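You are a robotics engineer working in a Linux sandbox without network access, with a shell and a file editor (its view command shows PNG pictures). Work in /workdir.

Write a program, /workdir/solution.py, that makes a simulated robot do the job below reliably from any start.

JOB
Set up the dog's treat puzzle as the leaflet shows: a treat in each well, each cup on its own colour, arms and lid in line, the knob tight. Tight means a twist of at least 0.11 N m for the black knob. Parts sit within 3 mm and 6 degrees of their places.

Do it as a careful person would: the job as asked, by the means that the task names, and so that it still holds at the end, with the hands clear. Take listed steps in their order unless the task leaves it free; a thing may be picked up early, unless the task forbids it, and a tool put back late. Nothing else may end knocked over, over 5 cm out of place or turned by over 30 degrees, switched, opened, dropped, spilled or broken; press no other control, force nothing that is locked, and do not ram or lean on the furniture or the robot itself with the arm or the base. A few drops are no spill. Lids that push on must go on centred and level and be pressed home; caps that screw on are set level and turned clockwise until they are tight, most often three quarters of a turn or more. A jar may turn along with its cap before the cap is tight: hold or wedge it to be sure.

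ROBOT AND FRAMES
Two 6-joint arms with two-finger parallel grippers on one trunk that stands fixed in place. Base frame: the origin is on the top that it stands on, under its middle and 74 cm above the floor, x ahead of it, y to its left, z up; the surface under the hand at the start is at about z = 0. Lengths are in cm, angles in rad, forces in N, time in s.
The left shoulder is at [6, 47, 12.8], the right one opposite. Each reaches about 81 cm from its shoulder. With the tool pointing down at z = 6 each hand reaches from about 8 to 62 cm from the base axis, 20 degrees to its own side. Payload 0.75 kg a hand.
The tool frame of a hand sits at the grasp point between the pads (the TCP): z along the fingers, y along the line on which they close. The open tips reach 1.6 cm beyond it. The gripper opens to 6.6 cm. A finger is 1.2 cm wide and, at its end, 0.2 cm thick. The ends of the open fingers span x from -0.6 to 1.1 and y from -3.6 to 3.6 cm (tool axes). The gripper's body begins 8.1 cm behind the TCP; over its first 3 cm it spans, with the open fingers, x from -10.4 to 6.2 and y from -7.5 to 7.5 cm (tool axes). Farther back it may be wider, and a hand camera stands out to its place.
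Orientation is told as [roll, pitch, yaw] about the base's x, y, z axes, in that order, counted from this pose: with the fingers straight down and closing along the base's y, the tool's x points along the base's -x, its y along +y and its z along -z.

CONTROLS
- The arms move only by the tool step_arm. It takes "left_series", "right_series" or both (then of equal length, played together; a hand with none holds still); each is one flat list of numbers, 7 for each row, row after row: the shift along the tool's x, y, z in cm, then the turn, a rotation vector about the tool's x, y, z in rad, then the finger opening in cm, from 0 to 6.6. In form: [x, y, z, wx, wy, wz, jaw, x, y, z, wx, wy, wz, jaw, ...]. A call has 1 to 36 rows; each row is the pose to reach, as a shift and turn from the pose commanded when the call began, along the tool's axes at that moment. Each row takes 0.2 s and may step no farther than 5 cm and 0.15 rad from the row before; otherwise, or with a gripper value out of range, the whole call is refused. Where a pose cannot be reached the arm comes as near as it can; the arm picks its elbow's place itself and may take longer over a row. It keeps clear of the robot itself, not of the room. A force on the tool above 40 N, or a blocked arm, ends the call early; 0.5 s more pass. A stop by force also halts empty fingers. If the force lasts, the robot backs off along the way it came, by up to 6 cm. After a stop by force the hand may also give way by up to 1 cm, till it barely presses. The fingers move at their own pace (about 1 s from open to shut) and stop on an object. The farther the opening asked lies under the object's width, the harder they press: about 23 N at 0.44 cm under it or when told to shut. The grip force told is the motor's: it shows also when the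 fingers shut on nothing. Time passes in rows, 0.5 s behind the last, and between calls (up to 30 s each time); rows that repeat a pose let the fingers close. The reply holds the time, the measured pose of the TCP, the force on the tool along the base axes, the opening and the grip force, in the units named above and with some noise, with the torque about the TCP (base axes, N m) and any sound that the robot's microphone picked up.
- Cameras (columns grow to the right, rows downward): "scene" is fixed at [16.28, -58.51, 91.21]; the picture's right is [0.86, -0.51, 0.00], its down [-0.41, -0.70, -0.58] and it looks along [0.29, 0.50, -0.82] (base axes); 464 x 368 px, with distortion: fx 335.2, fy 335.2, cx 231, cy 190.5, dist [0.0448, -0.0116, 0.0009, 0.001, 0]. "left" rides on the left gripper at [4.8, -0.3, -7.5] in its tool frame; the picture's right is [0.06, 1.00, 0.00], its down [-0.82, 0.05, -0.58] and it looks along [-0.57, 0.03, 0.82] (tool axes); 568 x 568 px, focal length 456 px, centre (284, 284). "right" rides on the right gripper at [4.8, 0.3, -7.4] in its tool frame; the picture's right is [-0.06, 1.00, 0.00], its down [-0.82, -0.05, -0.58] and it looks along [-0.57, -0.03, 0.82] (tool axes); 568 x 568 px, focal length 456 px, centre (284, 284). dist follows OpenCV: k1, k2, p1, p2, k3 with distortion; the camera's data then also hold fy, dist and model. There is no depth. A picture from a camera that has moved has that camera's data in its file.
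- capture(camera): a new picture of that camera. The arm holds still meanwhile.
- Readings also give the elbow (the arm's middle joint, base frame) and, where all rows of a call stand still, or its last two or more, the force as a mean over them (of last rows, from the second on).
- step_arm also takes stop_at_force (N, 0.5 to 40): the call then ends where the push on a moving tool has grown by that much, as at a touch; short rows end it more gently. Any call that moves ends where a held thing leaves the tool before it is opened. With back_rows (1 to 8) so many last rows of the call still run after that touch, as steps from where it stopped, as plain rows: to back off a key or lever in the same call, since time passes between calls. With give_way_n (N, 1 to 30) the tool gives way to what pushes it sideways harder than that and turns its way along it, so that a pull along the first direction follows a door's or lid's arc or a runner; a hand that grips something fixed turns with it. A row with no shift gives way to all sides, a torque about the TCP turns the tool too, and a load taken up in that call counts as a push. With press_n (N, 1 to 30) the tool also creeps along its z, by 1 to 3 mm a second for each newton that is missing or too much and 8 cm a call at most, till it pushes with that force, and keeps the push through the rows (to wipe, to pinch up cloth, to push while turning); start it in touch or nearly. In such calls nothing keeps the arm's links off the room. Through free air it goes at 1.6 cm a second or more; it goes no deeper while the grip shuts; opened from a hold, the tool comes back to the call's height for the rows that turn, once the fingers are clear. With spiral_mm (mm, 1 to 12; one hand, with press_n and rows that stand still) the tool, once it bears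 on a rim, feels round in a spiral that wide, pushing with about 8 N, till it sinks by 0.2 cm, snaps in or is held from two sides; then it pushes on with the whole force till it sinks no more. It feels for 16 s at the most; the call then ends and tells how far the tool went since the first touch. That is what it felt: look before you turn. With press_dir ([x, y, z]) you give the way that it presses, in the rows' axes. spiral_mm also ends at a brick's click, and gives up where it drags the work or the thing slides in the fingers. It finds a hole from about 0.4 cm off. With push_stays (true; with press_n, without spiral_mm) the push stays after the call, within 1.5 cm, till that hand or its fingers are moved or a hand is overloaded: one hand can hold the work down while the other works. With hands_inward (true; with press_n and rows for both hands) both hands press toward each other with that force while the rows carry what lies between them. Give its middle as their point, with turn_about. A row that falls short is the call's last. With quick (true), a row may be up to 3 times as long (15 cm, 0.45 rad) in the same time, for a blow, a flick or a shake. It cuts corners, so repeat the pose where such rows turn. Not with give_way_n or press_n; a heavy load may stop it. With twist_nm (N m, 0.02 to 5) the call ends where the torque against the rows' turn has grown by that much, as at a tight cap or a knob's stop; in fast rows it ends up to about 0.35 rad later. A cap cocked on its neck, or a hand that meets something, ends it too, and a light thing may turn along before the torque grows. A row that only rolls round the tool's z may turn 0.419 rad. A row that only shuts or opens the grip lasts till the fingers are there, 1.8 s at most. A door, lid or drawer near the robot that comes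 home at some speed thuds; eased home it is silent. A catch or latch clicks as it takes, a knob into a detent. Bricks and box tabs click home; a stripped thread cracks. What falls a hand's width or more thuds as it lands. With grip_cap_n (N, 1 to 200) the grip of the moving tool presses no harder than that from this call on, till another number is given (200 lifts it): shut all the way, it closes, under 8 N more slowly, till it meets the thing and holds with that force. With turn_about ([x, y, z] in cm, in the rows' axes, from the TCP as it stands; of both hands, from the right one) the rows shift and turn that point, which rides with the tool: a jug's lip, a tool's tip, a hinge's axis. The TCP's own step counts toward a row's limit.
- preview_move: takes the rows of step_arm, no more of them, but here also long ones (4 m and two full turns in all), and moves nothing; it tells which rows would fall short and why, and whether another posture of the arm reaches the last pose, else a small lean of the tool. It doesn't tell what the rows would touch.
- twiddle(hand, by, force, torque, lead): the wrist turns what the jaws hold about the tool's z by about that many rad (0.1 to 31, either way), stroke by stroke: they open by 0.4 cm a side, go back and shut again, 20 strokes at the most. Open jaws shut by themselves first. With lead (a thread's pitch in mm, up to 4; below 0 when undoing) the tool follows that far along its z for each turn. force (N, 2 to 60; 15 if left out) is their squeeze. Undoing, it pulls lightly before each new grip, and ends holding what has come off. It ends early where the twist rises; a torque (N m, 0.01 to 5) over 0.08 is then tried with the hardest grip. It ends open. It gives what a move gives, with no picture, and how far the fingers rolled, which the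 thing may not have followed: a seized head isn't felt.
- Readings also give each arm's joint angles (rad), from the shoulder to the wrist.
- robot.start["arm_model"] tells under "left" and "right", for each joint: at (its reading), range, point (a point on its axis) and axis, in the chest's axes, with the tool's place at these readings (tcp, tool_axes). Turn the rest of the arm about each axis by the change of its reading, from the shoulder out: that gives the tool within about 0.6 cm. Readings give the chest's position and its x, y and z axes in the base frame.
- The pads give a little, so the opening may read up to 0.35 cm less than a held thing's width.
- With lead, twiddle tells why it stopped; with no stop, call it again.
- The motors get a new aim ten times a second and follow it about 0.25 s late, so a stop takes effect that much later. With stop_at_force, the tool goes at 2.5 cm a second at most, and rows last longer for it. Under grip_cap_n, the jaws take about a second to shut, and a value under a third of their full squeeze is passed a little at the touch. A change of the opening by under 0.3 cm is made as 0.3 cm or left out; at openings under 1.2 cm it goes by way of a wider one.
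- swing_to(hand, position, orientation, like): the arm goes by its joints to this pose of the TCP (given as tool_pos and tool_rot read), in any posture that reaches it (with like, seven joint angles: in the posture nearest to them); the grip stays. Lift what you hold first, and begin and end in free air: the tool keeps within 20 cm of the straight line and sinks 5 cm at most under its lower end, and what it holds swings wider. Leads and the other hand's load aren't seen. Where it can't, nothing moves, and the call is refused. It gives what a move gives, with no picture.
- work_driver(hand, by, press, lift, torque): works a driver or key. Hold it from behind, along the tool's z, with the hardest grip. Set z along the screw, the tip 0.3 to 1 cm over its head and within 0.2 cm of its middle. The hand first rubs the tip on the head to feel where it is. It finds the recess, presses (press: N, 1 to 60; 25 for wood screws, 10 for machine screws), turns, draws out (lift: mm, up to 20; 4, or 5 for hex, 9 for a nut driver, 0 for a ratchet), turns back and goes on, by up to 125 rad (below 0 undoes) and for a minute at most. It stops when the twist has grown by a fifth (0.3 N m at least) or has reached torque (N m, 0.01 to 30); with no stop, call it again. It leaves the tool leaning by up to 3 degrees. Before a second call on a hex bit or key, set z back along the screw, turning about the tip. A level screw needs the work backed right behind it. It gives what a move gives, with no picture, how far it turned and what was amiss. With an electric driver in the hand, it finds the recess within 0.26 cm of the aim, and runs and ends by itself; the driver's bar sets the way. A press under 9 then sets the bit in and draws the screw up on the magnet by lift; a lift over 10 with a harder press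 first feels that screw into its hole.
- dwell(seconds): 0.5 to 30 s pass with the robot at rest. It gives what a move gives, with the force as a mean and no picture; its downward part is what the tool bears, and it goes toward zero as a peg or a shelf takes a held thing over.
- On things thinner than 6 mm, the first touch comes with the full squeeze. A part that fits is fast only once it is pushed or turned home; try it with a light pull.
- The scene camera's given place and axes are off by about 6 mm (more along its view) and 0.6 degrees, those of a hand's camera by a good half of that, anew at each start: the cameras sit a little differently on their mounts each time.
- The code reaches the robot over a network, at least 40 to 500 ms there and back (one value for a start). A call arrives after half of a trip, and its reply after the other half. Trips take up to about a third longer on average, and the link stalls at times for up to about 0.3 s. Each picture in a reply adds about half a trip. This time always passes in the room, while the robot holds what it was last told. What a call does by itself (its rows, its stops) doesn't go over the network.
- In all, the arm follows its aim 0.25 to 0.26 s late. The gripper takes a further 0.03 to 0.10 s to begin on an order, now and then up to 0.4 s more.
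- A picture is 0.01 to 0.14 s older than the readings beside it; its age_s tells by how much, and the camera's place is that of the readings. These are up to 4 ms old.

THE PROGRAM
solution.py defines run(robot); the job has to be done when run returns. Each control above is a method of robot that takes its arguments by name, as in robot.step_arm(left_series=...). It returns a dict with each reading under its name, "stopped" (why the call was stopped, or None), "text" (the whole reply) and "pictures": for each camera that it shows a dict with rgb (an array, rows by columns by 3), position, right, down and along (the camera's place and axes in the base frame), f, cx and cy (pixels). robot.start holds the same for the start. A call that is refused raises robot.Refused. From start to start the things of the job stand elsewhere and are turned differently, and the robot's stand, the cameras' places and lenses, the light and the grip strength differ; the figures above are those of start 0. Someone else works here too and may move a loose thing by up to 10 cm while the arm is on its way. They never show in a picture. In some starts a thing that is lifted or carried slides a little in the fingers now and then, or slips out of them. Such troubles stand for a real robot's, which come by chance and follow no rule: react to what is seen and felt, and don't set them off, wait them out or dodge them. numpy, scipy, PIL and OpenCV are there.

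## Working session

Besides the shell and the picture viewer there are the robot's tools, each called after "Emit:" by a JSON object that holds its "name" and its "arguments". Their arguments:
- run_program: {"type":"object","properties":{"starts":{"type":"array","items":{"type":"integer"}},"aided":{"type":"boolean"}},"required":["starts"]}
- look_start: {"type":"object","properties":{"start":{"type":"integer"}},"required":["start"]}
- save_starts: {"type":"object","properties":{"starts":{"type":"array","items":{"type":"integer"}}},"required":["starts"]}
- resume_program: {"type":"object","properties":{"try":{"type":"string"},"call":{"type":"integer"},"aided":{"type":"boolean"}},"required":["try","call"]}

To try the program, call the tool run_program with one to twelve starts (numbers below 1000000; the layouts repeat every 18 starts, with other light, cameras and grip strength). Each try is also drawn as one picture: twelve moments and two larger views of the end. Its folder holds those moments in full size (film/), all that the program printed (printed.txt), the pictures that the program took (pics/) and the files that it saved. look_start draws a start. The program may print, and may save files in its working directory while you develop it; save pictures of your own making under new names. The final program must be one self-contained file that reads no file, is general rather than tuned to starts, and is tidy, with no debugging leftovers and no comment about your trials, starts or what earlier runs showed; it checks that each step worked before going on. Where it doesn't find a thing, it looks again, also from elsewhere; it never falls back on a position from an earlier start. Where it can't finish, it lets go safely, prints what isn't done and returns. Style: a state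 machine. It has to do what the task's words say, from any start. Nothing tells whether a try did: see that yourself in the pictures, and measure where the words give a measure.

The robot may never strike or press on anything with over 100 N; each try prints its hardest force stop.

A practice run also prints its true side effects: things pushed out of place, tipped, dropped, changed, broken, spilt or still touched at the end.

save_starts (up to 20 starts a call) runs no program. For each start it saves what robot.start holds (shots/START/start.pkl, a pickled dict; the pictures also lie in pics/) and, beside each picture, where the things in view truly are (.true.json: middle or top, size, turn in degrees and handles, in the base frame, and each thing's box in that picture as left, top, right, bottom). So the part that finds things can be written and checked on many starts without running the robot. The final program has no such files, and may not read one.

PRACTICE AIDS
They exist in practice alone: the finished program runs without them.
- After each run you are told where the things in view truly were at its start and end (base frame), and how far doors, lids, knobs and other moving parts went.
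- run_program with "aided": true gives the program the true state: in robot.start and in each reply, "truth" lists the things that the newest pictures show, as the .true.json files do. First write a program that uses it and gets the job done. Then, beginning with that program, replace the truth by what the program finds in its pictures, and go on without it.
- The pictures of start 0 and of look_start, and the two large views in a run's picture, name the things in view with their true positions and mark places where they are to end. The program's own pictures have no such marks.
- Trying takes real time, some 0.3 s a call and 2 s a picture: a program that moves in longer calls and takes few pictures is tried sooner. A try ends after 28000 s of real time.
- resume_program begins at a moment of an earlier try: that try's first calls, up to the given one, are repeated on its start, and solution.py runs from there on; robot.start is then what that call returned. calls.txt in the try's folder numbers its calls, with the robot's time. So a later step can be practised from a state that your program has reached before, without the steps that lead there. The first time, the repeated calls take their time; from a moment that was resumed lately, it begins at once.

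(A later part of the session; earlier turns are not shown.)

```bash
cd /workdir && wc -l src/*.py && cat src/h_job.py
```

```text
    99 src/a_head.py
   161 src/b_parts.py
   359 src/c_vision.py
   187 src/d_arm.py
   258 src/e_hand.py
   297 src/f_scene.py
   115 src/g_rig.py
   666 src/h_job.py
  2142 total
# ---------------------------------------------------------------- the job

class Job(Rig):
    """The state machine: each state is a method that returns the next one."""

    TRIES = 8           # setbacks in one step
    PATIENCE = 200      # states in one step
    FRESH_STARTS = 2    # new surveys when a step leads nowhere
    TIGHT = 0.17        # N m over the twist of the freely turning knob
    ASKEW = 0.07        # rad by which board, arms and lid may differ
    COMB = 5.2          # this far from the post the layers are squeezed into line
    RIM_GAP = 0.4       # the fingertips stay this far over a well

    def __init__(self, robot):
        super().__init__(robot)
        self.steps = leaflet()
        self.knob = next(step for step in self.steps if step.name == "knob")
        self.task = self.step = self.part = self.stance = self.spot = self.origin = self.stroke = self.lost_at = None
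        self.setbacks = self.effort = self.fumbles = self.fresh_starts = 0
        self.ruled_out, self.pictures, self.free_twists = [], [], []
        self.is_tight = False

    @property
    def hand(self):
        return self.stance.hand

    def run(self):
        state = self.survey
        while state:
            self.effort += 1
            try:
                if self.setbacks > self.TRIES or self.effort > self.PATIENCE:
                    raise GiveUp("this step keeps failing")
                state = state()
            except (Setback, self.robot.Refused) as trouble:
                print(trouble)
                self.setbacks += 1
                state = self.recover
            except GiveUp as reason:
                print(reason)
                state = self.start_afresh if self.fresh_starts < self.FRESH_STARTS else self.give_up()
                self.setbacks = self.effort = 0

    # getting to know the table

    def survey(self):
        for hand in self.hands:
            self.park(hand)
        self.pictures, self.calibration.board_has_moved = [], False
        for hand in self.hands:
            pictures, hand.jaw = [], FULL_OPENING
            for azimuth in self.SURVEY:
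                self.go(hand, hand.arm.outlook(azimuth * hand.arm.side, 22, 30, -0.2))
                pictures.append(hand.snap())
            if not hand.learn_camera(pictures):
                raise Setback(f"the {hand.name} camera doesn't show its fingers well")
            self.pictures += [(hand, picture) for picture in pictures]
            for picture in pictures:
                self.see_board(hand, hand.view(picture), [])
        return self.calibrate

    def calibrate(self):
        if not self.knows_board:
            self.find_board(self.hands)
        for hand in reversed(self.hands):
            good = 0
            for place in self.BOARD_VIEWS:
                for _, view in self.looks([(hand, viewpoint(hand, self.scene.board[0], *place))]):
                    fit = self.see_board(hand, view, [])
                    good += bool(fit and fit.information.any())
                if good == 5:
                    break
            if good < 3:
                self.find_board([hand])
                raise Setback(f"the {hand.name} hand has seen too little of the board")
        return self.survey if self.calibration.board_has_moved else self.take_stock

    def take_stock(self):
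        views = [hand.view(picture) for hand, picture in self.pictures]
        sightings = [sighting for view in views for sighting in self.scene.sightings(view, SHAPES)]
        self.scene.loose, self.scene.walls = [], Scene.ROBOT
        self.scene.adopt(sightings)
        self.scene.map_table(views)
        self.scene.loose = []
        self.scene.adopt(sightings)
        return self.next_step

    # choosing what to do

    def next_step(self):
        placed, turns = self.scene.placed, self.scene.turns()
        is_askew = np.ptp([0.0, *turns.values()]) > self.ASKEW * (1 if self.is_tight else 2)
        tasks = [(layer, self.square) for layer in turns if is_askew]
        tasks += [(self.knob, self.reach_knob)] * (self.knob in placed and not self.is_tight)
        tasks += [(step, self.locate) for step in self.steps if step not in placed] + [(None, self.review)]
        if tasks[0] != self.task:
            self.task, self.setbacks, self.effort, self.ruled_out = tasks[0], 0, 0, []
        self.step, state = self.task
        self.part = placed.get(self.step, self.part)
        return state

    def candidates(self):
        return [part for part in self.scene.loose if part.name == self.step.name]

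    def search(self, places):
        for hand, view in self.looks(places):
            self.see_board(hand, view, [])
            if self.scene.adopt(self.scene.sightings(view, [self.step.name], strays=True)):
                break

    def locate(self):
        """Looks for the step's part, first where it was last known to be."""
        lost_at, self.lost_at = self.lost_at, None
        board, hands = self.scene.board[0], self.nearest_first(self.origin[0]) if self.origin else self.hands
        if lost_at is not None:
            hands = self.nearest_first(lost_at)
            self.search(self.places_round(lost_at, hands[:1])[:5])
        if not self.candidates():
            self.search(self.places_anywhere(hands[:1]) + self.places_round(board, self.nearest_first(board)[:1])
                        + self.places_anywhere(hands[1:]))
        if not self.candidates():
            raise GiveUp(f"no {self.step.name} can be found")
        for part in self.candidates():
            if part.shape.ends and not part.shape.is_round:
                self.search(self.places_along(part.pose))
        return self.plan

    def goal(self):
        """Where the step's part is to be let go, and the height from which it has to go straight down."""
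        shape, seat = SHAPES[self.step.name], self.scene.seat(self.step)
        lowest = self.step.rim + self.RIM_GAP + shape.bite - shape.height
        return raised(seat, max(0.0, lowest - seat[0][2])), self.step.entry

    def target(self):
        return (self.spot, 1.0) if self.spot else self.goal()

    def stances(self, pose, entry, obstacles, among=None):
        shape = self.part.shape
        return [best_stance(grip, shape, pose, entry + 0.8 - pose[0][2], obstacles, self.ruled_out)
                for grip in among or grips(self.hands, shape)]

    def seatings(self, obstacles):
        """The stances at the goal; a part goes onto the post only if it is held by its middle."""
        return [replace(put, cost=np.inf) if put.along else put for put in self.stances(*self.goal(), obstacles)]

    def resting_place(self, picks, puts, obstacles):
        """The best spot on the table to set the part down at and take it anew: (cost, pick, spot)."""
        shape, room = self.part.shape, self.scene.room(self.part)
        picks = [pick for pick in picks if pick.cost < np.inf]
        shoulders = [[way.hand.arm.shoulder for way in ways if way.cost < np.inf] for ways in (picks, puts)]
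        best, spots = (np.inf, None, None), []
        if not all(shoulders):
            return best
        for i, j in np.argwhere(room[::2, ::2] > shape.half_width + 1.0) * 2:
            for yaw in [0.0] if shape.is_round else np.arange(6) * np.pi / 6:
                ends = np.outer([-1, 1], rz(yaw)[:2, 0]) * (shape.half_length - shape.half_width) + [i, j]
                if ndimage.map_coordinates(room, ends.T, order=1).min() > shape.half_width + 1.0:
                    spot = upright(*self.scene.CELLS[i, j], yaw)
                    reach = max(norm(np.array(side) - spot[0], axis=1).min() for side in shoulders)
                    spots.append((max(reach, 50.0) - 0.5 * min(room[i, j], 7.0), spot))
        for _, spot in sorted(spots, key=lambda spot: spot[0])[:40]:
            cost, pick = best_move(picks, self.stances(spot, 2.0, obstacles, picks))
            if cost < best[0]:
                cost += best_move(self.stances(spot, 2.0, obstacles), puts)[0]
                best = min(best, (cost, pick, spot), key=lambda way: way[0])
        return best

    def plan(self):
        shoulder = self.nearest_first(np.mean([part.pose[0] for part in self.candidates()], axis=0))[0].arm.shoulder

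        def rank(part):
            """First the part already chosen, then one that has fallen on the puzzle, then those in the tray."""
            is_low = part.pose[0][2] < 1.5
            return part is not self.part, is_low, not self.scene.is_in_tray(part), norm(part.pose[0] - shoulder)

        for self.part in sorted(self.candidates(), key=rank):
            obstacles = self.scene.obstacles(but=self.part)
            picks = self.stances(self.part.pose, self.part.pose[0][2] + self.part.shape.bite + 1.2, obstacles)
            self.stance, self.spot = min(picks, key=lambda pick: pick.cost), None
            if self.stance.cost == np.inf:
                continue
            if self.part.shape.is_tipped:
                return self.approach
            puts = self.seatings(obstacles)
            if min(put.cost for put in puts) == np.inf:
                raise GiveUp(f"no hand can bring the {self.step.name} {self.step.where}")
            cost, self.stance = best_move(picks, puts)
            if cost > 3.0:
                detour, pick, spot = self.resting_place(picks, puts, obstacles)
                if detour + 1.5 < cost:
                    cost, self.stance, self.spot = detour, pick, spot
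            if cost < np.inf:
                return self.approach
        raise GiveUp(f"no hand can take the {self.step.name}")

    # taking a part

    def yaw_at(self, pose):
        """The stance's heading, made to agree with a long part at a pose."""
        return self.stance.yaw + (0.0 if self.part.shape.is_round else wrap(heading(pose[1]) - self.stance.yaw, np.pi))

    def pick_pose(self):
        pose = self.part.pose
        return grip_pose(self.part.shape, pose, self.yaw_at(pose), self.stance.tilt, self.stance.along)

    def refit(self, view, slack):
        shape, pose = self.part.shape, self.part.pose
        hidden = self.scene.clutter(view, shape, pose[0][2] + 0.8 * shape.height)
        return fit_resting(view, shape, pose, slack, hidden, may_lean=lean(pose[1]) > 0.03)

    def rule_out(self, tool):
        self.ruled_out.append((self.hand.name, tool))

    def approach(self):
        hand, part, shape = self.hand, self.part, self.part.shape
        hand.jaw = jaw_for(shape)
        self.go(hand, backed(self.pick_pose(), shape.bite + 4.5))
        if not hand.can_reach(self.pick_pose()):
            self.rule_out(self.pick_pose())
            return self.plan
        view = hand.look()
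        fit = self.refit(view, 1.0)
        if fit.match > 0.7 and fit.seen > 0.25:
            was, part.pose = part.pose, fit.pose
            turned_by = 0.0 if shape.is_round else abs(wrap(heading(part.pose[1]) - heading(was[1]), np.pi))
            return self.plan if norm(part.pose[0] - was[0]) > 1.5 or turned_by > 0.15 else self.grasp
        self.scene.loose = [other for other in self.scene.loose if other.name != part.name]
        self.scene.adopt(self.scene.sightings(view, [part.name], strays=True))
        if not self.candidates():
            self.lost_at = part.pose[0]
            self.rule_out(self.pick_pose())
            raise Setback(f"the {part.name} isn't where it was")
        self.part = min(self.candidates(), key=lambda other: norm(other.pose[0] - part.pose[0]))
        return self.plan

    def grasp(self):
        hand, part, shape = self.hand, self.part, self.part.shape
        self.rule_out(self.pick_pose())             # unless it works
        hand.nudge(raised(self.pick_pose(), shape.bite + 1.2), TIP)
        fit = self.refit(hand.look(), 0.4)
        if norm(fit.twist[:3]) > 0.6 or fit.match < (0.35 if norm(fit.twist[:3]) < 0.25 else 0.55):
            raise Setback(f"the {part.name} has moved")
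        part.pose = fit.pose
        hand.settle(raised(self.pick_pose(), shape.bite + 0.5), TIP, 0.2, 0.35)
        if shape.bite > 0.8:
            hand.nudge(raised(self.pick_pose(), 0.6), TIP)
        hand.settle(self.pick_pose(), TIP, 0.12, 0.15)
        hand.shut(shape.squeeze)
        if not hand.fits_round(shape):
            raise Setback(f"the fingers missed the {part.name}")
        self.ruled_out.pop()
        self.origin, self.fumbles = hand.tool, 0
        lever = (shape.height - shape.bite / 2) * UP
        held = compose(invert(hand.tool), part.pose)
        axes = attitude(0.0, -np.arcsin(held[1][0, 2])).T
        self.scene.loose.remove(part)
        part.shape = shape if shape.is_tipped else SHAPES[part.name]
        part.pose, hand.load = (apply(held, lever) * [1.0, 0.0, 1.0] - axes @ lever, axes), part
        hand.slide(raised(hand.tool, 2.5))
        hand.look()
        return self.carry

    # putting it in its place

    def tool_over(self, z):
        """The tool's pose with the part upright over its target, its underside at a height."""
        pose = self.target()[0]
        return compose(upright(*pose[0][:2], z, self.yaw_at(pose)), invert(self.part.pose))

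    def underside(self):
        return apply(self.hand.tool, self.part.pose[0])[2]

    def set_aside(self):
        """Chooses a spot at which the part in the hand is put down to be taken anew."""
        obstacles = self.scene.obstacles()
        self.spot = self.resting_place([replace(self.stance, cost=0.0)], self.seatings(obstacles), obstacles)[2]
        if self.spot is None:
            raise GiveUp(f"no hand can bring the {self.step.name} {self.step.where}")
        return self.carry

    def righting_pose(self):
        """The tool's pose that sets a tipped part down in the open, turned about the line of the jaws if it can be."""
        hand, part, room = self.hand, self.part, self.scene.room(self.part)
        tilt = RIGHTED_TILT if self.stance.tilt in RIGHTING_TILTS else 0.0
        lowest = np.vstack([apply(part.pose, part.shape.hull), LOW_CORNERS]) @ attitude(0.0, tilt)[2]
        obstacles, ways = self.scene.obstacles(), []
        for (i, j), turn in product(np.argwhere(room[::3, ::3] > part.shape.half_width + 1.0) * 3, (-2, 2, -1, 1, 0)):
            spot = self.scene.CELLS[i, j]
            tool = spot + (0.2 - lowest.min()) * UP, attitude(hand.arm.azimuth(spot) + turn * np.pi / 4, tilt)
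            if 28 < norm((spot - hand.arm.shoulder)[:2]) < 54 and hand.margin(tool) > 0.1:
                space = min(room[i, j], 8.0) + 0.5 * min(norm(self.scene.walls - spot, axis=1).min(), 20.0)
                ways.append((0.1 * norm(spot - hand.tool[0]) - space - 3.0 * abs(turn), tool))
        best = np.inf, None
        for cost, tool in sorted(ways, key=lambda way: way[0]):
            if cost > best[0]:
                break
< truncated lines 307-359 >
...       tolerance = 0.3 if self.spot else 0.12 if self.step.rim else 0.08
        hand.settle(self.tool_over(entry + 0.45), self.part.pose[0], tolerance, 0.25)
        return self.insert

    def sink(self, z, slack):
        """Lowers the part's underside to a height; False if something holds it up."""
        for push in (0.0, 0.3, 0.5):
            if self.underside() < z + slack:
                break
            if push == 0.5 and self.target()[1] == POST_TOP and self.underside() > min(z + 0.5, POST_TOP - 0.25):
                self.hand.feel_for_hole()
            if self.underside() > z + slack:
                self.hand.nudge(self.tool_over(z - push), self.part.pose[0], touching=True)
        return self.underside() < z + slack

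    def is_on_thread(self):
        """The knob sinks only a little onto the post, so it is measured anew in the fingers."""
        self.hand.look()
        knob = apply(invert(self.scene.board), apply(self.hand.tool, self.part.pose[0]))
        return norm(knob[:2]) < 0.28 and knob[2] < POST_TOP - 0.18

    def insert(self):
        (bottom, entry), hand = self.target(), self.hand
        bottom = bottom[0][2]
        is_down = all(self.sink(z, 0.45) for z in entry - np.array([0.8, 2.2, 3.7, 5.2, 6.7]) if z > bottom + 0.6)
        if is_down and self.step.rim and not self.spot:
            bottom = max(self.step.seat[2], self.underside() - tip_level(hand.tool) + self.step.rim + self.RIM_GAP)
            is_down = self.sink(bottom, 0.25)
            hand.settle(self.tool_over(bottom), self.part.pose[0], 0.25, 0.2)
        elif is_down:
            self.sink(bottom - 0.1, 0.25)
            is_threaded = self.step is self.knob and not self.spot
            is_down = self.is_on_thread() if is_threaded else self.underside() < bottom + 0.4
        if not is_down:
            hand.slide(self.tool_over(entry + 1.0))
            raise Setback(f"the {self.part.name} doesn't go down")
        return self.release

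    def release(self):
        hand, part = self.hand, self.part
        pose = compose(hand.tool, part.pose)
        hand.open(jaw_for(part.shape) - 0.6 * (self.step.rim > 0))
        hand.load = None
        part.pose = upright(*pose[0][:2], 0.0 if self.spot else self.step.seat[2], heading(pose[1]))
        hand.slide(raised(hand.tool, max(part.shape.bite + 6.0, self.target()[1] + 3 - pose[0][2])))
        if self.spot:
            self.scene.loose.append(part)
            return self.plan
        part.pose = compose(invert(self.scene.board), part.pose)
        self.scene.placed[self.step] = part
        return self.check

    # turning things on the post

    def post_grip(self, yaw):
        """The tool's pose round the step's part on the post."""
        pose = compose(self.scene.board, upright(0.0, 0.0, self.part.pose[0][2] + 0.2))
        return grip_pose(self.part.shape, pose, yaw, self.stance.tilt, 0.0)

    def swing_round(self, yaw):
        """Turns the hand about the post to a heading."""
        was, self.stance.yaw = self.stance.yaw, yaw
        if self.stance.tilt == 0.0:
            self.hand.roll(was - yaw)
        else:
            yaws = np.linspace(was, yaw, 2 + int(abs(yaw - was) / 0.08))[1:]
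            self.hand.travel([self.post_grip(yaw) for yaw in yaws], touching=self.hand.jaw == 0.0)

    def hover_over_post(self, pose, opening):
        self.hand.jaw = opening
        self.go(self.hand, raised(pose, KNOB_LOOSE + SHAPES["knob"].height + 1.5 - tip_level(pose)))

    def look_at_post(self):
        view = self.hand.look()
        if not self.see_board(self.hand, view):
            self.hand.slide(raised(self.hand.tool, 4.0))
            self.find_board([self.hand])
            raise Setback("the board isn't where it was")
        return view

    def reach_knob(self):
        """Brings that hand over the knob which can turn it in the longest strokes."""
        shape, pose = self.part.shape, compose(self.scene.board, self.part.pose)
        obstacles = self.scene.obstacles(but=self.part)
        strokes = [(grip, stroke_of(grip, shape, pose, obstacles)) for grip in grips(self.hands, shape)]
        self.stance, self.stroke = max(strokes, key=lambda way: (
            np.ptp(way[1]) / (1 + 5 * abs(way[0].tilt)) - 0.001 * norm(way[0].hand.arm.shoulder - pose[0])))
        if np.ptp(self.stroke) < 0.3:
            raise GiveUp("no hand can turn the knob")
        self.stance.yaw = self.stroke[0]
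        self.hover_over_post(self.post_grip(self.stance.yaw), 5.4)
        return self.grip_knob

    def grip_knob(self):
        hand, knob = self.hand, self.part
        fit = self.inspect(self.step, self.look_at_post())
        if fit.match < 0.6:
            raise Setback("the knob isn't seen on the post")
        knob.pose = upright(0.0, 0.0, np.clip(fit.pose[0][2], KNOB_HOME, KNOB_LOOSE))
        hand.settle(self.post_grip(self.stance.yaw), TIP * [0.0, 0.0, 0.5], 0.1, 0.3)
        hand.shut(18.0 + 4.0 * self.setbacks)
        if not hand.fits_round(knob.shape):
            raise Setback("the fingers missed the knob")
        if knob.pose[0][2] > KNOB_LOOSE - 0.12:
            hand.nudge(raised(hand.tool, -0.3), TIP, touching=True)
        return self.turn_knob

    def turn_knob(self):
        """One stroke; near its home the knob is turned bit by bit, feeling the twist."""
        hand, (start, end) = self.hand, self.stroke
        is_high = self.part.pose[0][2] > KNOB_HOME + 0.35
        excess = strained = 0.0
        while self.stance.yaw > end and not self.is_tight:
            stride = 2.0 if is_high else 0.5 if excess < 0.07 else 0.2
            self.swing_round(max(end, self.stance.yaw - stride))
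            if is_high:
                self.free_twists.append(hand.twist)
                continue
            free = np.median(self.free_twists or [0.1])
            excess = hand.twist - free
            self.is_tight = excess > self.TIGHT and hand.feel_twist() - free > self.TIGHT
            strained += stride * (excess > 0.1)
            if strained > 1.5 and not self.is_tight:
                raise Setback("the fingers slip on the knob")
        hand.open(5.4)
        if self.is_tight:
            hand.slide(raised(hand.tool, 5.0))
            return self.see_stack
        self.swing_round(start)
        return self.grip_knob

    def comb_for(self, shape, level, was, goal):
        """The best stance in which to turn the layers from a height up, from one heading on the board to another."""
        start, end = (compose(self.scene.board, upright(0.0, 0.0, level, yaw)) for yaw in (was, goal))
        obstacles = self.scene.obstacles()

        def can_begin(comb):
            tool = grip_pose(shape, start, comb.yaw + was - goal, comb.tilt, 0.0)
            return min(comb.hand.margin(tool), comb.hand.margin(raised(tool, 8.0))) > 0.0

        combs = [best_stance(replace(grip, along=along), shape, end, 8.0, obstacles, self.ruled_out)
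                 for grip in grips(self.hands, shape) if not grip.along for along in (self.COMB, -self.COMB)]
        combs = [comb for comb in combs if comb.cost < np.inf and can_begin(comb)]
        if not combs:
            raise GiveUp("no hand can turn the arms")
        return min(combs, key=lambda comb: comb.cost + 2.5 * abs(comb.tilt))

    def square(self):
        """Combs the layers into line: the fingers go down beside the post, slide out to one end and shut.

        Layers that stand right across a lower one are first turned towards that.
        """
        layers = list(self.scene.turns())
        turns = np.unwrap([0.0, *self.scene.turns().values()], period=np.pi)
        while np.ptp(turns[1:]) > 0.85:
            layers, turns = layers[1:], turns[1:]
        was = (turns[1:].min() + turns[1:].max()) / 2
        goal = was + np.clip(wrap(turns[0] - was, np.pi), -0.5, 0.5)
        for layer in layers:
            self.scene.turn_layer(layer, goal)
        shape = SHAPES[layers[0].name]
        level = layers[0].seat[2] + shape.bite - 0.45 * shape.height
        self.stance = comb = self.comb_for(shape, level, was, goal)
        hand, turn = self.hand, was - goal

        def grip(share, along):
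            middle = compose(self.scene.board, upright(0.0, 0.0, level))
            return grip_pose(shape, middle, comb.yaw + share * turn, comb.tilt, along)

        self.hover_over_post(grip(1.0, 0.0), FULL_OPENING)
        self.look_at_post()
        hand.settle(raised(grip(1.0, 0.0), hand.tool[0][2] - grip(1.0, 0.0)[0][2] - 1.0), TIP, 0.2, 0.4)
        hand.slide(grip(1.0, 0.0), 0.8)
        hand.travel([grip(share, 0.0) for share in np.linspace(1.0, 0.0, 2 + int(abs(turn) / 0.05))]
                    + [grip(0.0, along) for along in np.linspace(0.0, comb.along, 10)])
        hand.settle(grip(0.0, comb.along), TIP, 0.1, 0.3)
        hand.shut(6.0)
        hand.open(FULL_OPENING)
        hand.slide(raised(hand.tool, TRAVEL_HEIGHT - hand.tool[0][2]))
        return self.see_stack

    # making sure

    def inspect(self, step, view):
        """Fits a placed part in a picture."""
        part = self.scene.placed[step]
        shape, pose = part.shape, compose(self.scene.board, part.pose)
        above = [(other, there) for other, there in self.scene.on_board(but=part)
                 if other is POST and step is not self.knob or there[0][2] > pose[0][2] + 0.8 * shape.height]
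        hidden = self.scene.clutter(view, shape, 0.0, part) if shape.colour in SPOTS else self.scene.hidden(view, above)
        if part.name == "treat":
            return fit_sunk_treat(view, self.scene.seat(step), hidden)
        if shape.is_round:
            return fit_shape(view, shape, pose, [0.3, 0.3, 0.15, 0.003, 0.003, 0.003], 14, hidden=hidden)
        best = None
        for turn in sorted(np.arange(-16, 16) * np.pi / 32, key=abs):
            guess = compose(self.scene.seat(step), (np.zeros(3), part.pose[1] @ rz(turn)))
            fit = fit_shape(view, shape, guess, [0.05, 0.05, 0.05, 0.003, 0.003, 0.1], 9, hidden=hidden)
            best = fit if best is None or fit.match > best.match + 0.1 and fit.seen > 0.12 else best
            if best.match > 0.75 or best.seen < 0.12:
                break
        return best

    def see_layers(self, view):
        """Notes how the arms and the lid on the post are turned; gives those that were seen."""
        seen = set()
        for layer in reversed(self.scene.turns()):
            fit = self.inspect(layer, view)
            if fit.seen > 0.12 and fit.match > 0.65 and fit.information[5, 5] > 1 / 0.005 ** 2:
                self.scene.turn_layer(layer, heading(fit.pose[1]) - heading(self.scene.board[1]))
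                seen.add(layer)
        return seen

    def see_stack(self):
        """Looks at the layers from the side until the turn of each is known."""
        unseen = set(self.scene.turns())
        for hand, view in self.looks(self.places_beside_stack(self.hand)):
            if self.see_board(hand, view, []):
                unseen -= self.see_layers(view)
            if not unseen:
                return self.next_step
        turns = self.scene.turns()
        for layer, above in reversed(list(zip(turns, list(turns)[1:]))):
            if layer in unseen:
                self.scene.turn_layer(layer, self.scene.turns()[above])
        raise Setback("the arms and the lid can't be made out")

    def confirm(self, step, views):
        """Makes sure that a placed part is in its seat; if not, it counts as loose or lost."""
        part = self.scene.placed[step]
        for hand, view in views:
            if not self.see_board(hand, view, []):
                continue
            self.see_layers(view)
            fit, seat = self.inspect(step, view), self.scene.seat(step)
            if fit.seen > 0.15 and fit.match > 0.6:
                off = fit.pose[0] - seat[0]
                if part.shape.is_round:
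                    part.pose = upright(*apply(invert(self.scene.board), fit.pose[0])[:2], step.seat[2])
                if norm(off[:2]) < (0.45 if part.name == "treat" else 0.23) and off[2] < 0.35:
                    return
                part.pose = compose(self.scene.board, part.pose)
                self.scene.loose.append(part)
                break
        else:
            self.lost_at = self.scene.seat(step)[0]
        self.part = self.scene.placed.pop(step)
        raise Setback(f"the {step.name} doesn't sit {step.where}")

    def check(self):
        places = self.places_close_to(self.scene.seat(self.step)[0], [self.hand])
        self.confirm(self.step, chain([(self.hand, self.hand.look())], self.looks(places)))
        return self.next_step

    def review(self):
        """A last look at the cups and the layers."""
        for step in self.steps:
            if "cup" in step.name:
                seat = self.scene.seat(step)[0]
                self.confirm(step, self.looks(self.places_close_to(seat, self.nearest_first(seat))))
        self.see_stack()
        return self.finish if self.next_step() == self.review else self.next_step

    def finish(self):
        for hand in self.hands:
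            self.park(hand)
        print("The puzzle is set up.")

    # when things go wrong

    def recover(self):
        if self.task is None:
            return self.survey
        if self.stance is None:
            return self.next_step
        hand = self.hand
        hand.pause()
        load, below = hand.load, hand.tool[0] * [1.0, 1.0, 0.0]
        if load and hand.fits_round(load.shape):
            self.fumbles += 1
            return self.set_aside if self.fumbles > 1 else self.carry
        hand.let_go()
        hand.slide(raised(hand.tool, max(0.0, TRAVEL_HEIGHT - hand.tool[0][2])))
        if load and norm((self.scene.seat(self.step)[0] - below)[:2]) < 2.0:
            load.pose, self.scene.placed[self.step] = upright(*self.step.seat), load
            return self.check
        if load:
            self.lost_at = below
        return self.next_step

    def put_back(self, hand):
        if hand.load:
            self.go(hand, raised(self.origin, 4.0))
            hand.slide(raised(self.origin, 0.2))

    def clear_hands(self):
        """Puts back what is in the hand and moves both hands away."""
        for hand in sorted(self.hands, key=lambda hand: hand.jaw):
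            for action in (self.put_back, Hand.let_go, self.park):
                try:
                    action(hand)
                except (Setback, self.robot.Refused) as trouble:
                    print(trouble)

    def start_afresh(self):
        self.clear_hands()
        self.task, self.lost_at, self.fresh_starts = None, None, self.fresh_starts + 1
        return self.survey

    def give_up(self):
        self.clear_hands()
        left = [f"{step.name} {step.where}" for step in self.steps if step not in self.scene.placed]
        left += ["knob tight"] * (not self.is_tight)
        print("Not done:", "; ".join(left) or "arms and lid in line")


def run(robot):
    Job(robot).run()
```

```bash
cd /workdir && sed -n 305,362p src/h_job.py; cat src/g_rig.py
```

```text
    def stand_up(self):
        """Sets a tipped part down so that it falls on its next face, and looks how it came to rest."""
        hand, tool = self.hand, self.righting_pose()
        self.go(hand, raised(tool, 4.0))
        hand.settle(raised(tool, 0.6), TIP, 1.0, 0.4)
        hand.nudge(tool, TIP, touching=True)
        hand.open(jaw_for(self.part.shape))
        hand.load, self.lost_at = None, apply(hand.tool, TIP) * [1.0, 1.0, 0.0]
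        hand.slide(raised(backed(hand.tool, 4.0), 3.0))
        return self.locate

    def carry(self):
        if self.part.shape.is_tipped:
            return self.stand_up
        hand, (pose, entry), obstacles = self.hand, self.target(), self.scene.obstacles()
        [put] = self.stances(pose, entry, obstacles, [self.stance])
        if put.cost == np.inf:
            return self.set_aside
        self.stance = put
        self.go(hand, self.tool_over(entry + 4.5))
        if not hand.can_reach(self.tool_over(pose[0][2])):
            self.rule_out(self.tool_over(pose[0][2]))
            return self.carry
        view = hand.look()
        if not self.spot:
            fit = self.see_board(hand, view)
            if fit is None or fit.slack(10.0) > 0.1:
                view = self.find_board([hand])
            self.see_layers(view)
            if norm(self.target()[0][0] - pose[0]) > 1.0:
                return self.carry
            if norm(hand.miss(self.tool_over(entry + 4.5), self.part.pose[0])) > 4.0:
                self.go(hand, self.tool_over(entry + 4.5))
        return self.lower

    def lower(self):
        hand, entry = self.hand, self.target()[1]
        hand.nudge(self.tool_over(entry + 1.3), self.part.pose[0])
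        view = hand.look()
        if not self.spot:
            if not self.see_board(hand, view):
                raise Setback("the board isn't where it was")
            self.see_layers(view)
        tolerance = 0.3 if self.spot else 0.12 if self.step.rim else 0.08
        hand.settle(self.tool_over(entry + 0.45), self.part.pose[0], tolerance, 0.25)
        return self.insert

    def sink(self, z, slack):
        """Lowers the part's underside to a height; False if something holds it up."""
        for push in (0.0, 0.3, 0.5):
            if self.underside() < z + slack:
                break
            if push == 0.5 and self.target()[1] == POST_TOP and self.underside() > min(z + 0.5, POST_TOP - 0.25):
                self.hand.feel_for_hole()
            if self.underside() > z + slack:
                self.hand.nudge(self.tool_over(z - push), self.part.pose[0], touching=True)
        return self.underside() < z + slack
# ---------------------------------------------------------------- both hands at the table

class GiveUp(Exception):
    """The job can't be finished."""


class Rig:
    """Moves one hand at a time and keeps track of the board."""

    SURVEY = (0.45, 0.0, -0.45, -0.9, -1.35)        # azimuths, counted towards the arm's own side
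    BOARD_VIEWS = ((30, 0.0, -0.1), (24, 0.9, 0.1), (33, -0.9, -0.15), (22, -0.4, 0.2), (27, 0.45, -0.25),
                   (36, 0.3, 0.0), (36, -0.3, -0.2), (28, 1.4, 0.0))    # distance, turn and tilt
    CLOSE_VIEWS = ((20, 0.0, -0.1), (20, 0.8, 0.0), (20, -0.8, 0.0), (26, 0.0, -0.3))
    BOARD_DOUBT = (0.5, 0.5, 0.3, 0.01, 0.01, 0.03)

    def __init__(self, robot):
        self.robot = robot
        self.calibration = Calibration()
        self.hands = [Hand(robot, i, name, self.calibration) for i, name in enumerate(("left", "right"))]
        self.scene = Scene(self.calibration)
        self.knows_board = False

    def obstacles(self):
        return self.scene.obstacles() if self.knows_board else self.scene.walls

    def go(self, hand, pose):
        for other in self.hands:
            if other is not hand:
                self.park(other)
        hand.travel(route(hand, pose, self.obstacles()))

    def park(self, hand):
        pose = hand.arm.outlook(0.3 * hand.arm.side, 22, 30, -0.2)
        if norm(pose[0] - hand.tool[0]) > 5:
            hand.travel(route(hand, pose, self.obstacles()))

    def nearest_first(self, point):
        return sorted(self.hands, key=lambda hand: norm(hand.arm.shoulder - point))

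    def looks(self, places):
        """Pictures from those of the places (hand, pose) that are safe to go to."""
        for hand, pose in places:
            if hand.margin(pose) > -0.03 and pose[0][2] > 14.5 and clearance(hand, pose, self.obstacles()) > 3:
                if not hand.load:
                    hand.jaw = FULL_OPENING
                self.go(hand, pose)
                yield hand, hand.look()

    def places_round(self, point, hands):
        return [(hand, viewpoint(hand, point, *view)) for hand in hands for view in self.BOARD_VIEWS]

    def places_close_to(self, point, hands):
        return [(hand, viewpoint(hand, point + 3.0 * UP, *view)) for hand in hands for view in self.CLOSE_VIEWS]

    def places_beside_stack(self, first):
        """Poses from which a camera looks across the layers at their long sides."""
        middle, places = self.scene.board[0] + 5.0 * UP, []
        for hand in sorted(self.hands, key=lambda hand: hand is not first):
            turn = wrap(heading(self.scene.board[1]) + np.pi / 2 - hand.arm.azimuth(middle), np.pi)
            for distance, more, tilt in ((23, 0.0, 0.15), (24, -0.6, 0.2), (27, 0.3, 0.1)):
                places.append((hand, viewpoint(hand, middle, distance, turn + more * np.sign(turn), tilt)))
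        return places + self.places_round(middle, self.nearest_first(middle))

    def places_along(self, pose):
        """Poses from which a camera looks at one end of a lying part."""
        middle, places = pose[0] + 2.0 * UP, []
        for hand in self.nearest_first(middle):
            turn = wrap(heading(pose[1]) - hand.arm.azimuth(middle), np.pi)
            places += [(hand, viewpoint(hand, middle, 25, turn + more, 0.35)) for more in (0.0, 0.5, -0.5, np.pi)]
        return places

    def places_anywhere(self, hands):
        return [(hand, hand.arm.outlook(azimuth * hand.arm.side, radius, z, tilt))
                for radius, z, tilt, shift in ((24, 28, -0.25, 0.0), (38, 28, -0.3, -0.22), (22, 26, -0.55, 0.2))
                for hand in hands for azimuth in np.add(self.SURVEY, shift)]

    def see_board(self, hand, view, spots=None):
        """Fits the board in a picture and learns from it; None if the picture speaks against it.

        Where it is hidden or washed out by glare, the fit holds no information. With a
        list of spots, which it adds to, it also finds a board that lies elsewhere.
        """
        hidden, board, vague = self.scene.hidden(view, self.scene.on_board()), self.scene.board, None

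        def attempts():
            if self.knows_board:
                yield board, self.BOARD_DOUBT, 4, 0.75
                yield board, self.BOARD_DOUBT, 14, 0.8
            if spots is not None:
                spots.extend(board_spots(view, hidden))
                for guess in list(guess_board(spots))[:4]:
                    yield guess, [3, 3, 1.5, 0.1, 0.1, 0.2], 28, 0.8

        for guess, spread, reach, least_match in attempts():
            fit = fit_shape(view, BOARD, guess, spread, reach, pivot=view.tool[0], hidden=hidden)
            if fit.match > (0.92 if vague else least_match) and fit.seen > (0.03 if guess is board else 0.3):
                if self.calibration.update(hand, view, fit, self.knows_board):
                    self.knows_board = True
                    return fit
            if guess is board and (fit.seen < 0.06 or fit.match > 0.45 and reach == 4):
                vague = replace(fit, information=np.zeros((6, 6)))
                if fit.seen < 0.06:
                    break
        return vague

    def find_board(self, hands):
        spots = []
        places = self.places_round(self.scene.board[0], hands) * self.knows_board + self.places_anywhere(hands)
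        for hand, view in self.looks(places):
            fit = self.see_board(hand, view, spots)
            if fit and fit.slack(10.0) < 0.05:
                return view
        raise GiveUp("the board can't be found")
```

```bash
cd /workdir && cat src/a_head.py src/b_parts.py
```

```text
"""Sets up the dog's treat puzzle with two soft arms and their hand cameras.

Lengths are in cm, angles in rad. A pose is a pair (position, rotation matrix); the
origin of a part is the middle of its underside. The arms' readings are some degrees
off, so each hand is calibrated on its own fingers and on the puzzle board, and every
grasp and placement is aimed from a fresh close picture.
"""
from dataclasses import dataclass, field, replace
from itertools import chain, product, takewhile

import cv2
import numpy as np
from numpy.linalg import norm
from scipy import ndimage
from scipy.spatial.transform import Rotation

# ---------------------------------------------------------------- geometry

UP = np.array([0.0, 0.0, 1.0])
DOWN = np.diag([-1.0, 1.0, -1.0])


def rz(a):
    c, s = np.cos(a), np.sin(a)
    return np.array([[c, -s, 0.0], [s, c, 0.0], [0.0, 0.0, 1.0]])


def ry(a):
    c, s = np.cos(a), np.sin(a)
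    return np.array([[c, 0.0, s], [0.0, 1.0, 0.0], [-s, 0.0, c]])


def rexp(w):
    return cv2.Rodrigues(np.array(w, float))[0]


def rlog(R):
    return Rotation.from_matrix(R).as_rotvec()


def wrap(a, period=2 * np.pi):
    return (a + period / 2) % period - period / 2


def heading(R):
    """Turn about the vertical of a part, or of a tool that points downward."""
    return np.arctan2(-R[0, 1], R[1, 1])


def lean(R):
    return np.arccos(min(1.0, abs(R[2, 2])))


def attitude(yaw, tilt=0.0):
    """Tool axes with level jaws and the fingers tilted towards the heading yaw."""
    return rz(yaw) @ ry(-tilt) @ DOWN


def compose(a, b):
    return a[0] + a[1] @ b[0], a[1] @ b[1]


def invert(a):
    return -a[1].T @ a[0], a[1].T


def apply(pose, points):
    return pose[0] + np.asarray(points) @ pose[1].T


def raised(pose, dz):
    return pose[0] + dz * UP, pose[1]


def backed(tool, distance):
    """The tool's pose, drawn back along its fingers."""
    return tool[0] - distance * tool[1][:, 2], tool[1]


def upright(x, y, z, yaw=0.0):
    return np.array([x, y, z], float), rz(yaw)


def circle(radius, z=0.0, x=0.0, y=0.0, n=48):
    t = np.arange(n) * 2 * np.pi / n
    return np.c_[x + radius * np.cos(t), y + radius * np.sin(t), np.full(n, z)]


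def slab(half_x, half_y, corner, levels):
    """Hull points of a rounded box; levels are pairs (height, inset)."""
    return np.vstack([circle(corner - inset, z, sx * (half_x - corner), sy * (half_y - corner), n=24)
                      for z, inset in levels for sx in (-1, 1) for sy in (-1, 1)])


def turned(levels):
    """Hull points of a round thing; levels are pairs (height, radius)."""
    return np.vstack([circle(radius, z) for z, radius in levels])


# ---------------------------------------------------------------- the things

@dataclass
class Shape:
    colour: str
    half_length: float
    half_width: float
    height: float
    hull: np.ndarray
    outline: np.ndarray = None                      # what shows as its colour, if not the hull
    holes: list = field(default_factory=list)       # (x, radius) of rims in the top face
    spots: list = field(default_factory=list)       # (x, y, colour) of discs on the top face
    ends: list = field(default_factory=list)        # (pose, is open) of a hollow part's ends, z outward
    mouth: tuple = ()                               # radii that lie on the rim of its mouth and within it
    bite: float = 1.0                               # fingertips this far below the top
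    pad: float = 0.25                               # held this far along the tool's x
    squeeze: float = 15.0                           # N
    roughness: float = 0.0                          # how far flutes stray from the hull
    is_tipped: bool = False

    def __post_init__(self):
        self.is_round = self.half_length == self.half_width
        if self.is_round:
            self.top = np.vstack([circle(self.half_width * k, self.height, n=n) for k, n in ((1, 16), (0.5, 6))])
        else:
            self.top = np.array([(x, y, self.height) for x in np.linspace(-1, 1, 21) * self.half_length
                                 for y in np.linspace(-1, 1, 7) * self.half_width])


BOARD_TOP = 2.3
POST_TOP = 10.3
KNOB_LOOSE, KNOB_HOME = 9.85, 9.1                   # its underside before and after it is screwed down
RING_TOP = 3.0
TRAY_TOP = 0.4
SPOT_RADIUS = 2.9
SPOTS = {"red": (-11.5, -6.2), "yellow": (11.5, -6.2), "blue": (11.5, 6.2), "green": (-11.5, 6.2)}
ARM_WELL = 4.8
ARM_WELL_DEPTH = 1.8
BORE = (0.0, 0.65)
CUP_WALL = 0.3


def arm_shape(colour):
    hull = slab(7.27, 2.365, 1.05, [(0.0, 0.0), (2.3, 0.0)])
    holes = [BORE, (-ARM_WELL, 1.58), (ARM_WELL, 1.58)]
    return Shape(colour, 7.25, 2.4, 2.3, hull, holes=holes, bite=1.9, squeeze=20.0)


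def open_below(height):
    return [((np.zeros(3), DOWN), True), (upright(0.0, 0.0, height), False)]


def cup_shape(colour):
    return Shape(colour, 2.3, 2.3, 3.8, turned([(0.0, 2.3), (3.5, 2.3), (3.8, 2.15)]),
                 ends=open_below(3.8), mouth=(2.07, 1.61), bite=2.0, squeeze=10.0)


def moved(shape, pose, **changes):
    ends = [(compose(pose, end), is_open) for end, is_open in shape.ends]
    return replace(shape, hull=apply(pose, shape.hull), ends=ends, is_tipped=True, **changes)


def on_its_side(shape):
    """A round part that lies with its top towards x."""
    radius, length = shape.half_width, shape.height
    return moved(shape, (np.array([-length / 2, 0.0, radius]), ry(np.pi / 2)),
                 half_length=length / 2, height=2 * radius, bite=radius + 0.8, pad=0.25 + 0.22 * length)


def on_its_head(shape):
    holes = [(0.0, shape.half_width - CUP_WALL)] if shape.colour in SPOTS else []
    return moved(shape, (shape.height * UP, DOWN), holes=holes, bite=shape.height / 2 + 0.8)


BOARD = Shape("wood", 15.5, 10.0, BOARD_TOP, slab(15.5, 10.0, 2.5, [(0.0, 0.0), (2.15, 0.0), (BOARD_TOP, 0.15)]),
              spots=[(x, y, colour) for colour, (x, y) in SPOTS.items()])
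POST = Shape("wood", 0.6, 0.6, POST_TOP, turned([(BOARD_TOP, 0.6), (POST_TOP, 0.6)]))
SUNK_TREAT = Shape(None, 1.2, 1.2, 1.5, circle(1.17, 1.5))
SHAPES = {
    "spacer": Shape("pale", 1.8, 1.8, 0.9, turned([(0.0, 1.72), (0.08, 1.8), (0.82, 1.8), (0.9, 1.72)]),
                    outline=circle(1.775, 0.9), bite=0.72),
    "orange arm": arm_shape("orange"),
    "teal arm": arm_shape("teal"),
    "lid": Shape("purple", 7.25, 2.4, 1.2, slab(7.24, 2.335, 1.1, [(0.0, 0.0), (1.1, 0.0), (1.2, 0.09)]),
                 holes=[BORE], squeeze=20.0),
    "knob": Shape("dark", 1.7, 1.7, 2.8, turned([(0.0, 1.1), (1.5, 1.65), (2.57, 1.65), (2.8, 1.42)]),
                  ends=open_below(2.8), mouth=(0.85, 0.3), bite=1.6, pad=0.0, roughness=0.08),
    "treat": Shape("brown", 1.2, 1.2, 1.6, turned([(0.0, 1.12), (0.1, 1.18), (1.5, 1.18), (1.6, 1.08)]),
                   bite=0.7, squeeze=5.0),
    **{colour + " cup": cup_shape(colour) for colour in SPOTS},
}
TIPPED = {name: [on_its_side(shape)] + [on_its_head(shape)] * (name != "treat")
          for name, shape in SHAPES.items() if shape.height > shape.half_length}


@dataclass(eq=False)
class Step:
    """One line of the leaflet: a kind of part and its seat, in the board's frame."""
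    name: str
    where: str
    seat: tuple
    entry: float                # from this height down its underside is guided
    rim: float = 0.0            # the fingertips stay above this
    carrier: "Step" = None      # the arm whose well is the seat


def leaflet():
    steps, z = [], BOARD_TOP
    for name in ("spacer", "orange arm", "teal arm", "lid", "knob"):
        layer = Step(name, "on the post", (0.0, 0.0, KNOB_LOOSE if name == "knob" else z), POST_TOP)
        z += SHAPES[name].height
        steps.append(layer)
        steps += [Step("treat", "in the " + name, (x, 0.0, z - ARM_WELL_DEPTH), z, z, layer)
                  for x, _ in SHAPES[name].holes[1:]]
    steps += [Step("treat", f"in the {colour} well", (x, y, BOARD_TOP), RING_TOP, RING_TOP)
              for colour, (x, y) in SPOTS.items()]
    steps += [Step(colour + " cup", "on its colour", (x, y, BOARD_TOP), BOARD_TOP + SHAPES["treat"].height)
              for colour, (x, y) in SPOTS.items()]
    return steps


FULL_OPENING = 6.6
TIP = np.array([0.3, 0.0, 1.6])                     # between the fingertips, in the tool frame
LOW_CORNERS = np.array([[0.9, 0.0, 1.6], [6.5, 0.0, -6.5]])     # of fingers and camera, when they tilt ahead


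def finger_edge(opening, side):
    """The corners that outline a finger in its hand's camera, in the tool frame."""
    corners = np.array([[1.74, 1.56, -2.4], [0.815, 0.166, 1.6], [0.815, 0.0, 1.6],
                        [-0.172, 0.0, 1.6], [-1.586, 0.387, -2.4]])
    return (corners + [0.0, opening / 2, 0.0]) * [1.0, side, 1.0]


def tip_level(tool):
    return apply(tool, TIP)[2] - 0.55 * abs(tool[1][2, 0])


def grip_pose(shape, pose, yaw, tilt, along):
    """The tool's pose when it holds a part, some way along it from its middle."""
    axes, (x, y, _) = attitude(yaw, tilt), along * rz(yaw)[:, 0] @ pose[1]
    middle = apply(pose, [x, y, shape.height - shape.bite / 2]) + 0.45 * abs(np.sin(tilt)) * UP
    return middle - axes @ [shape.pad, 0.0, TIP[2] - shape.bite / 2 / np.cos(tilt)], axes


def gripper_gap(points, tool, opening):
    """Least distance from points to the fingers, the gripper's body and its camera."""
    x, y, z = apply(invert(tool), points[points[:, 2] > tip_level(tool) - 0.05]).T
    y, back = np.abs(y), TIP[2] - z
    fingers = [-back, back - 10, opening / 2 - y, y - opening / 2 - 0.2 - 0.37 * back,
               x - 0.9 - 0.25 * back, -0.3 - 0.36 * back - x]
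    body = [z + 8.1, -24 - z, y - 7.5, x - 6.2, -10.4 - x]
    camera = [z + 6.5, -14 - z, y - 2.5, x - 7.5, 3.0 - x]
    return min(np.max(sides, axis=0).min(initial=20.0) for sides in (fingers, body, camera))


def part_gap(points, shape, pose):
    """Least distance from points to a carried part."""
    x, y, z = apply(invert(pose), points).T
    return np.max([np.abs(x) - shape.half_length, np.abs(y) - shape.half_width, -z], axis=0).min(initial=20.0)
```

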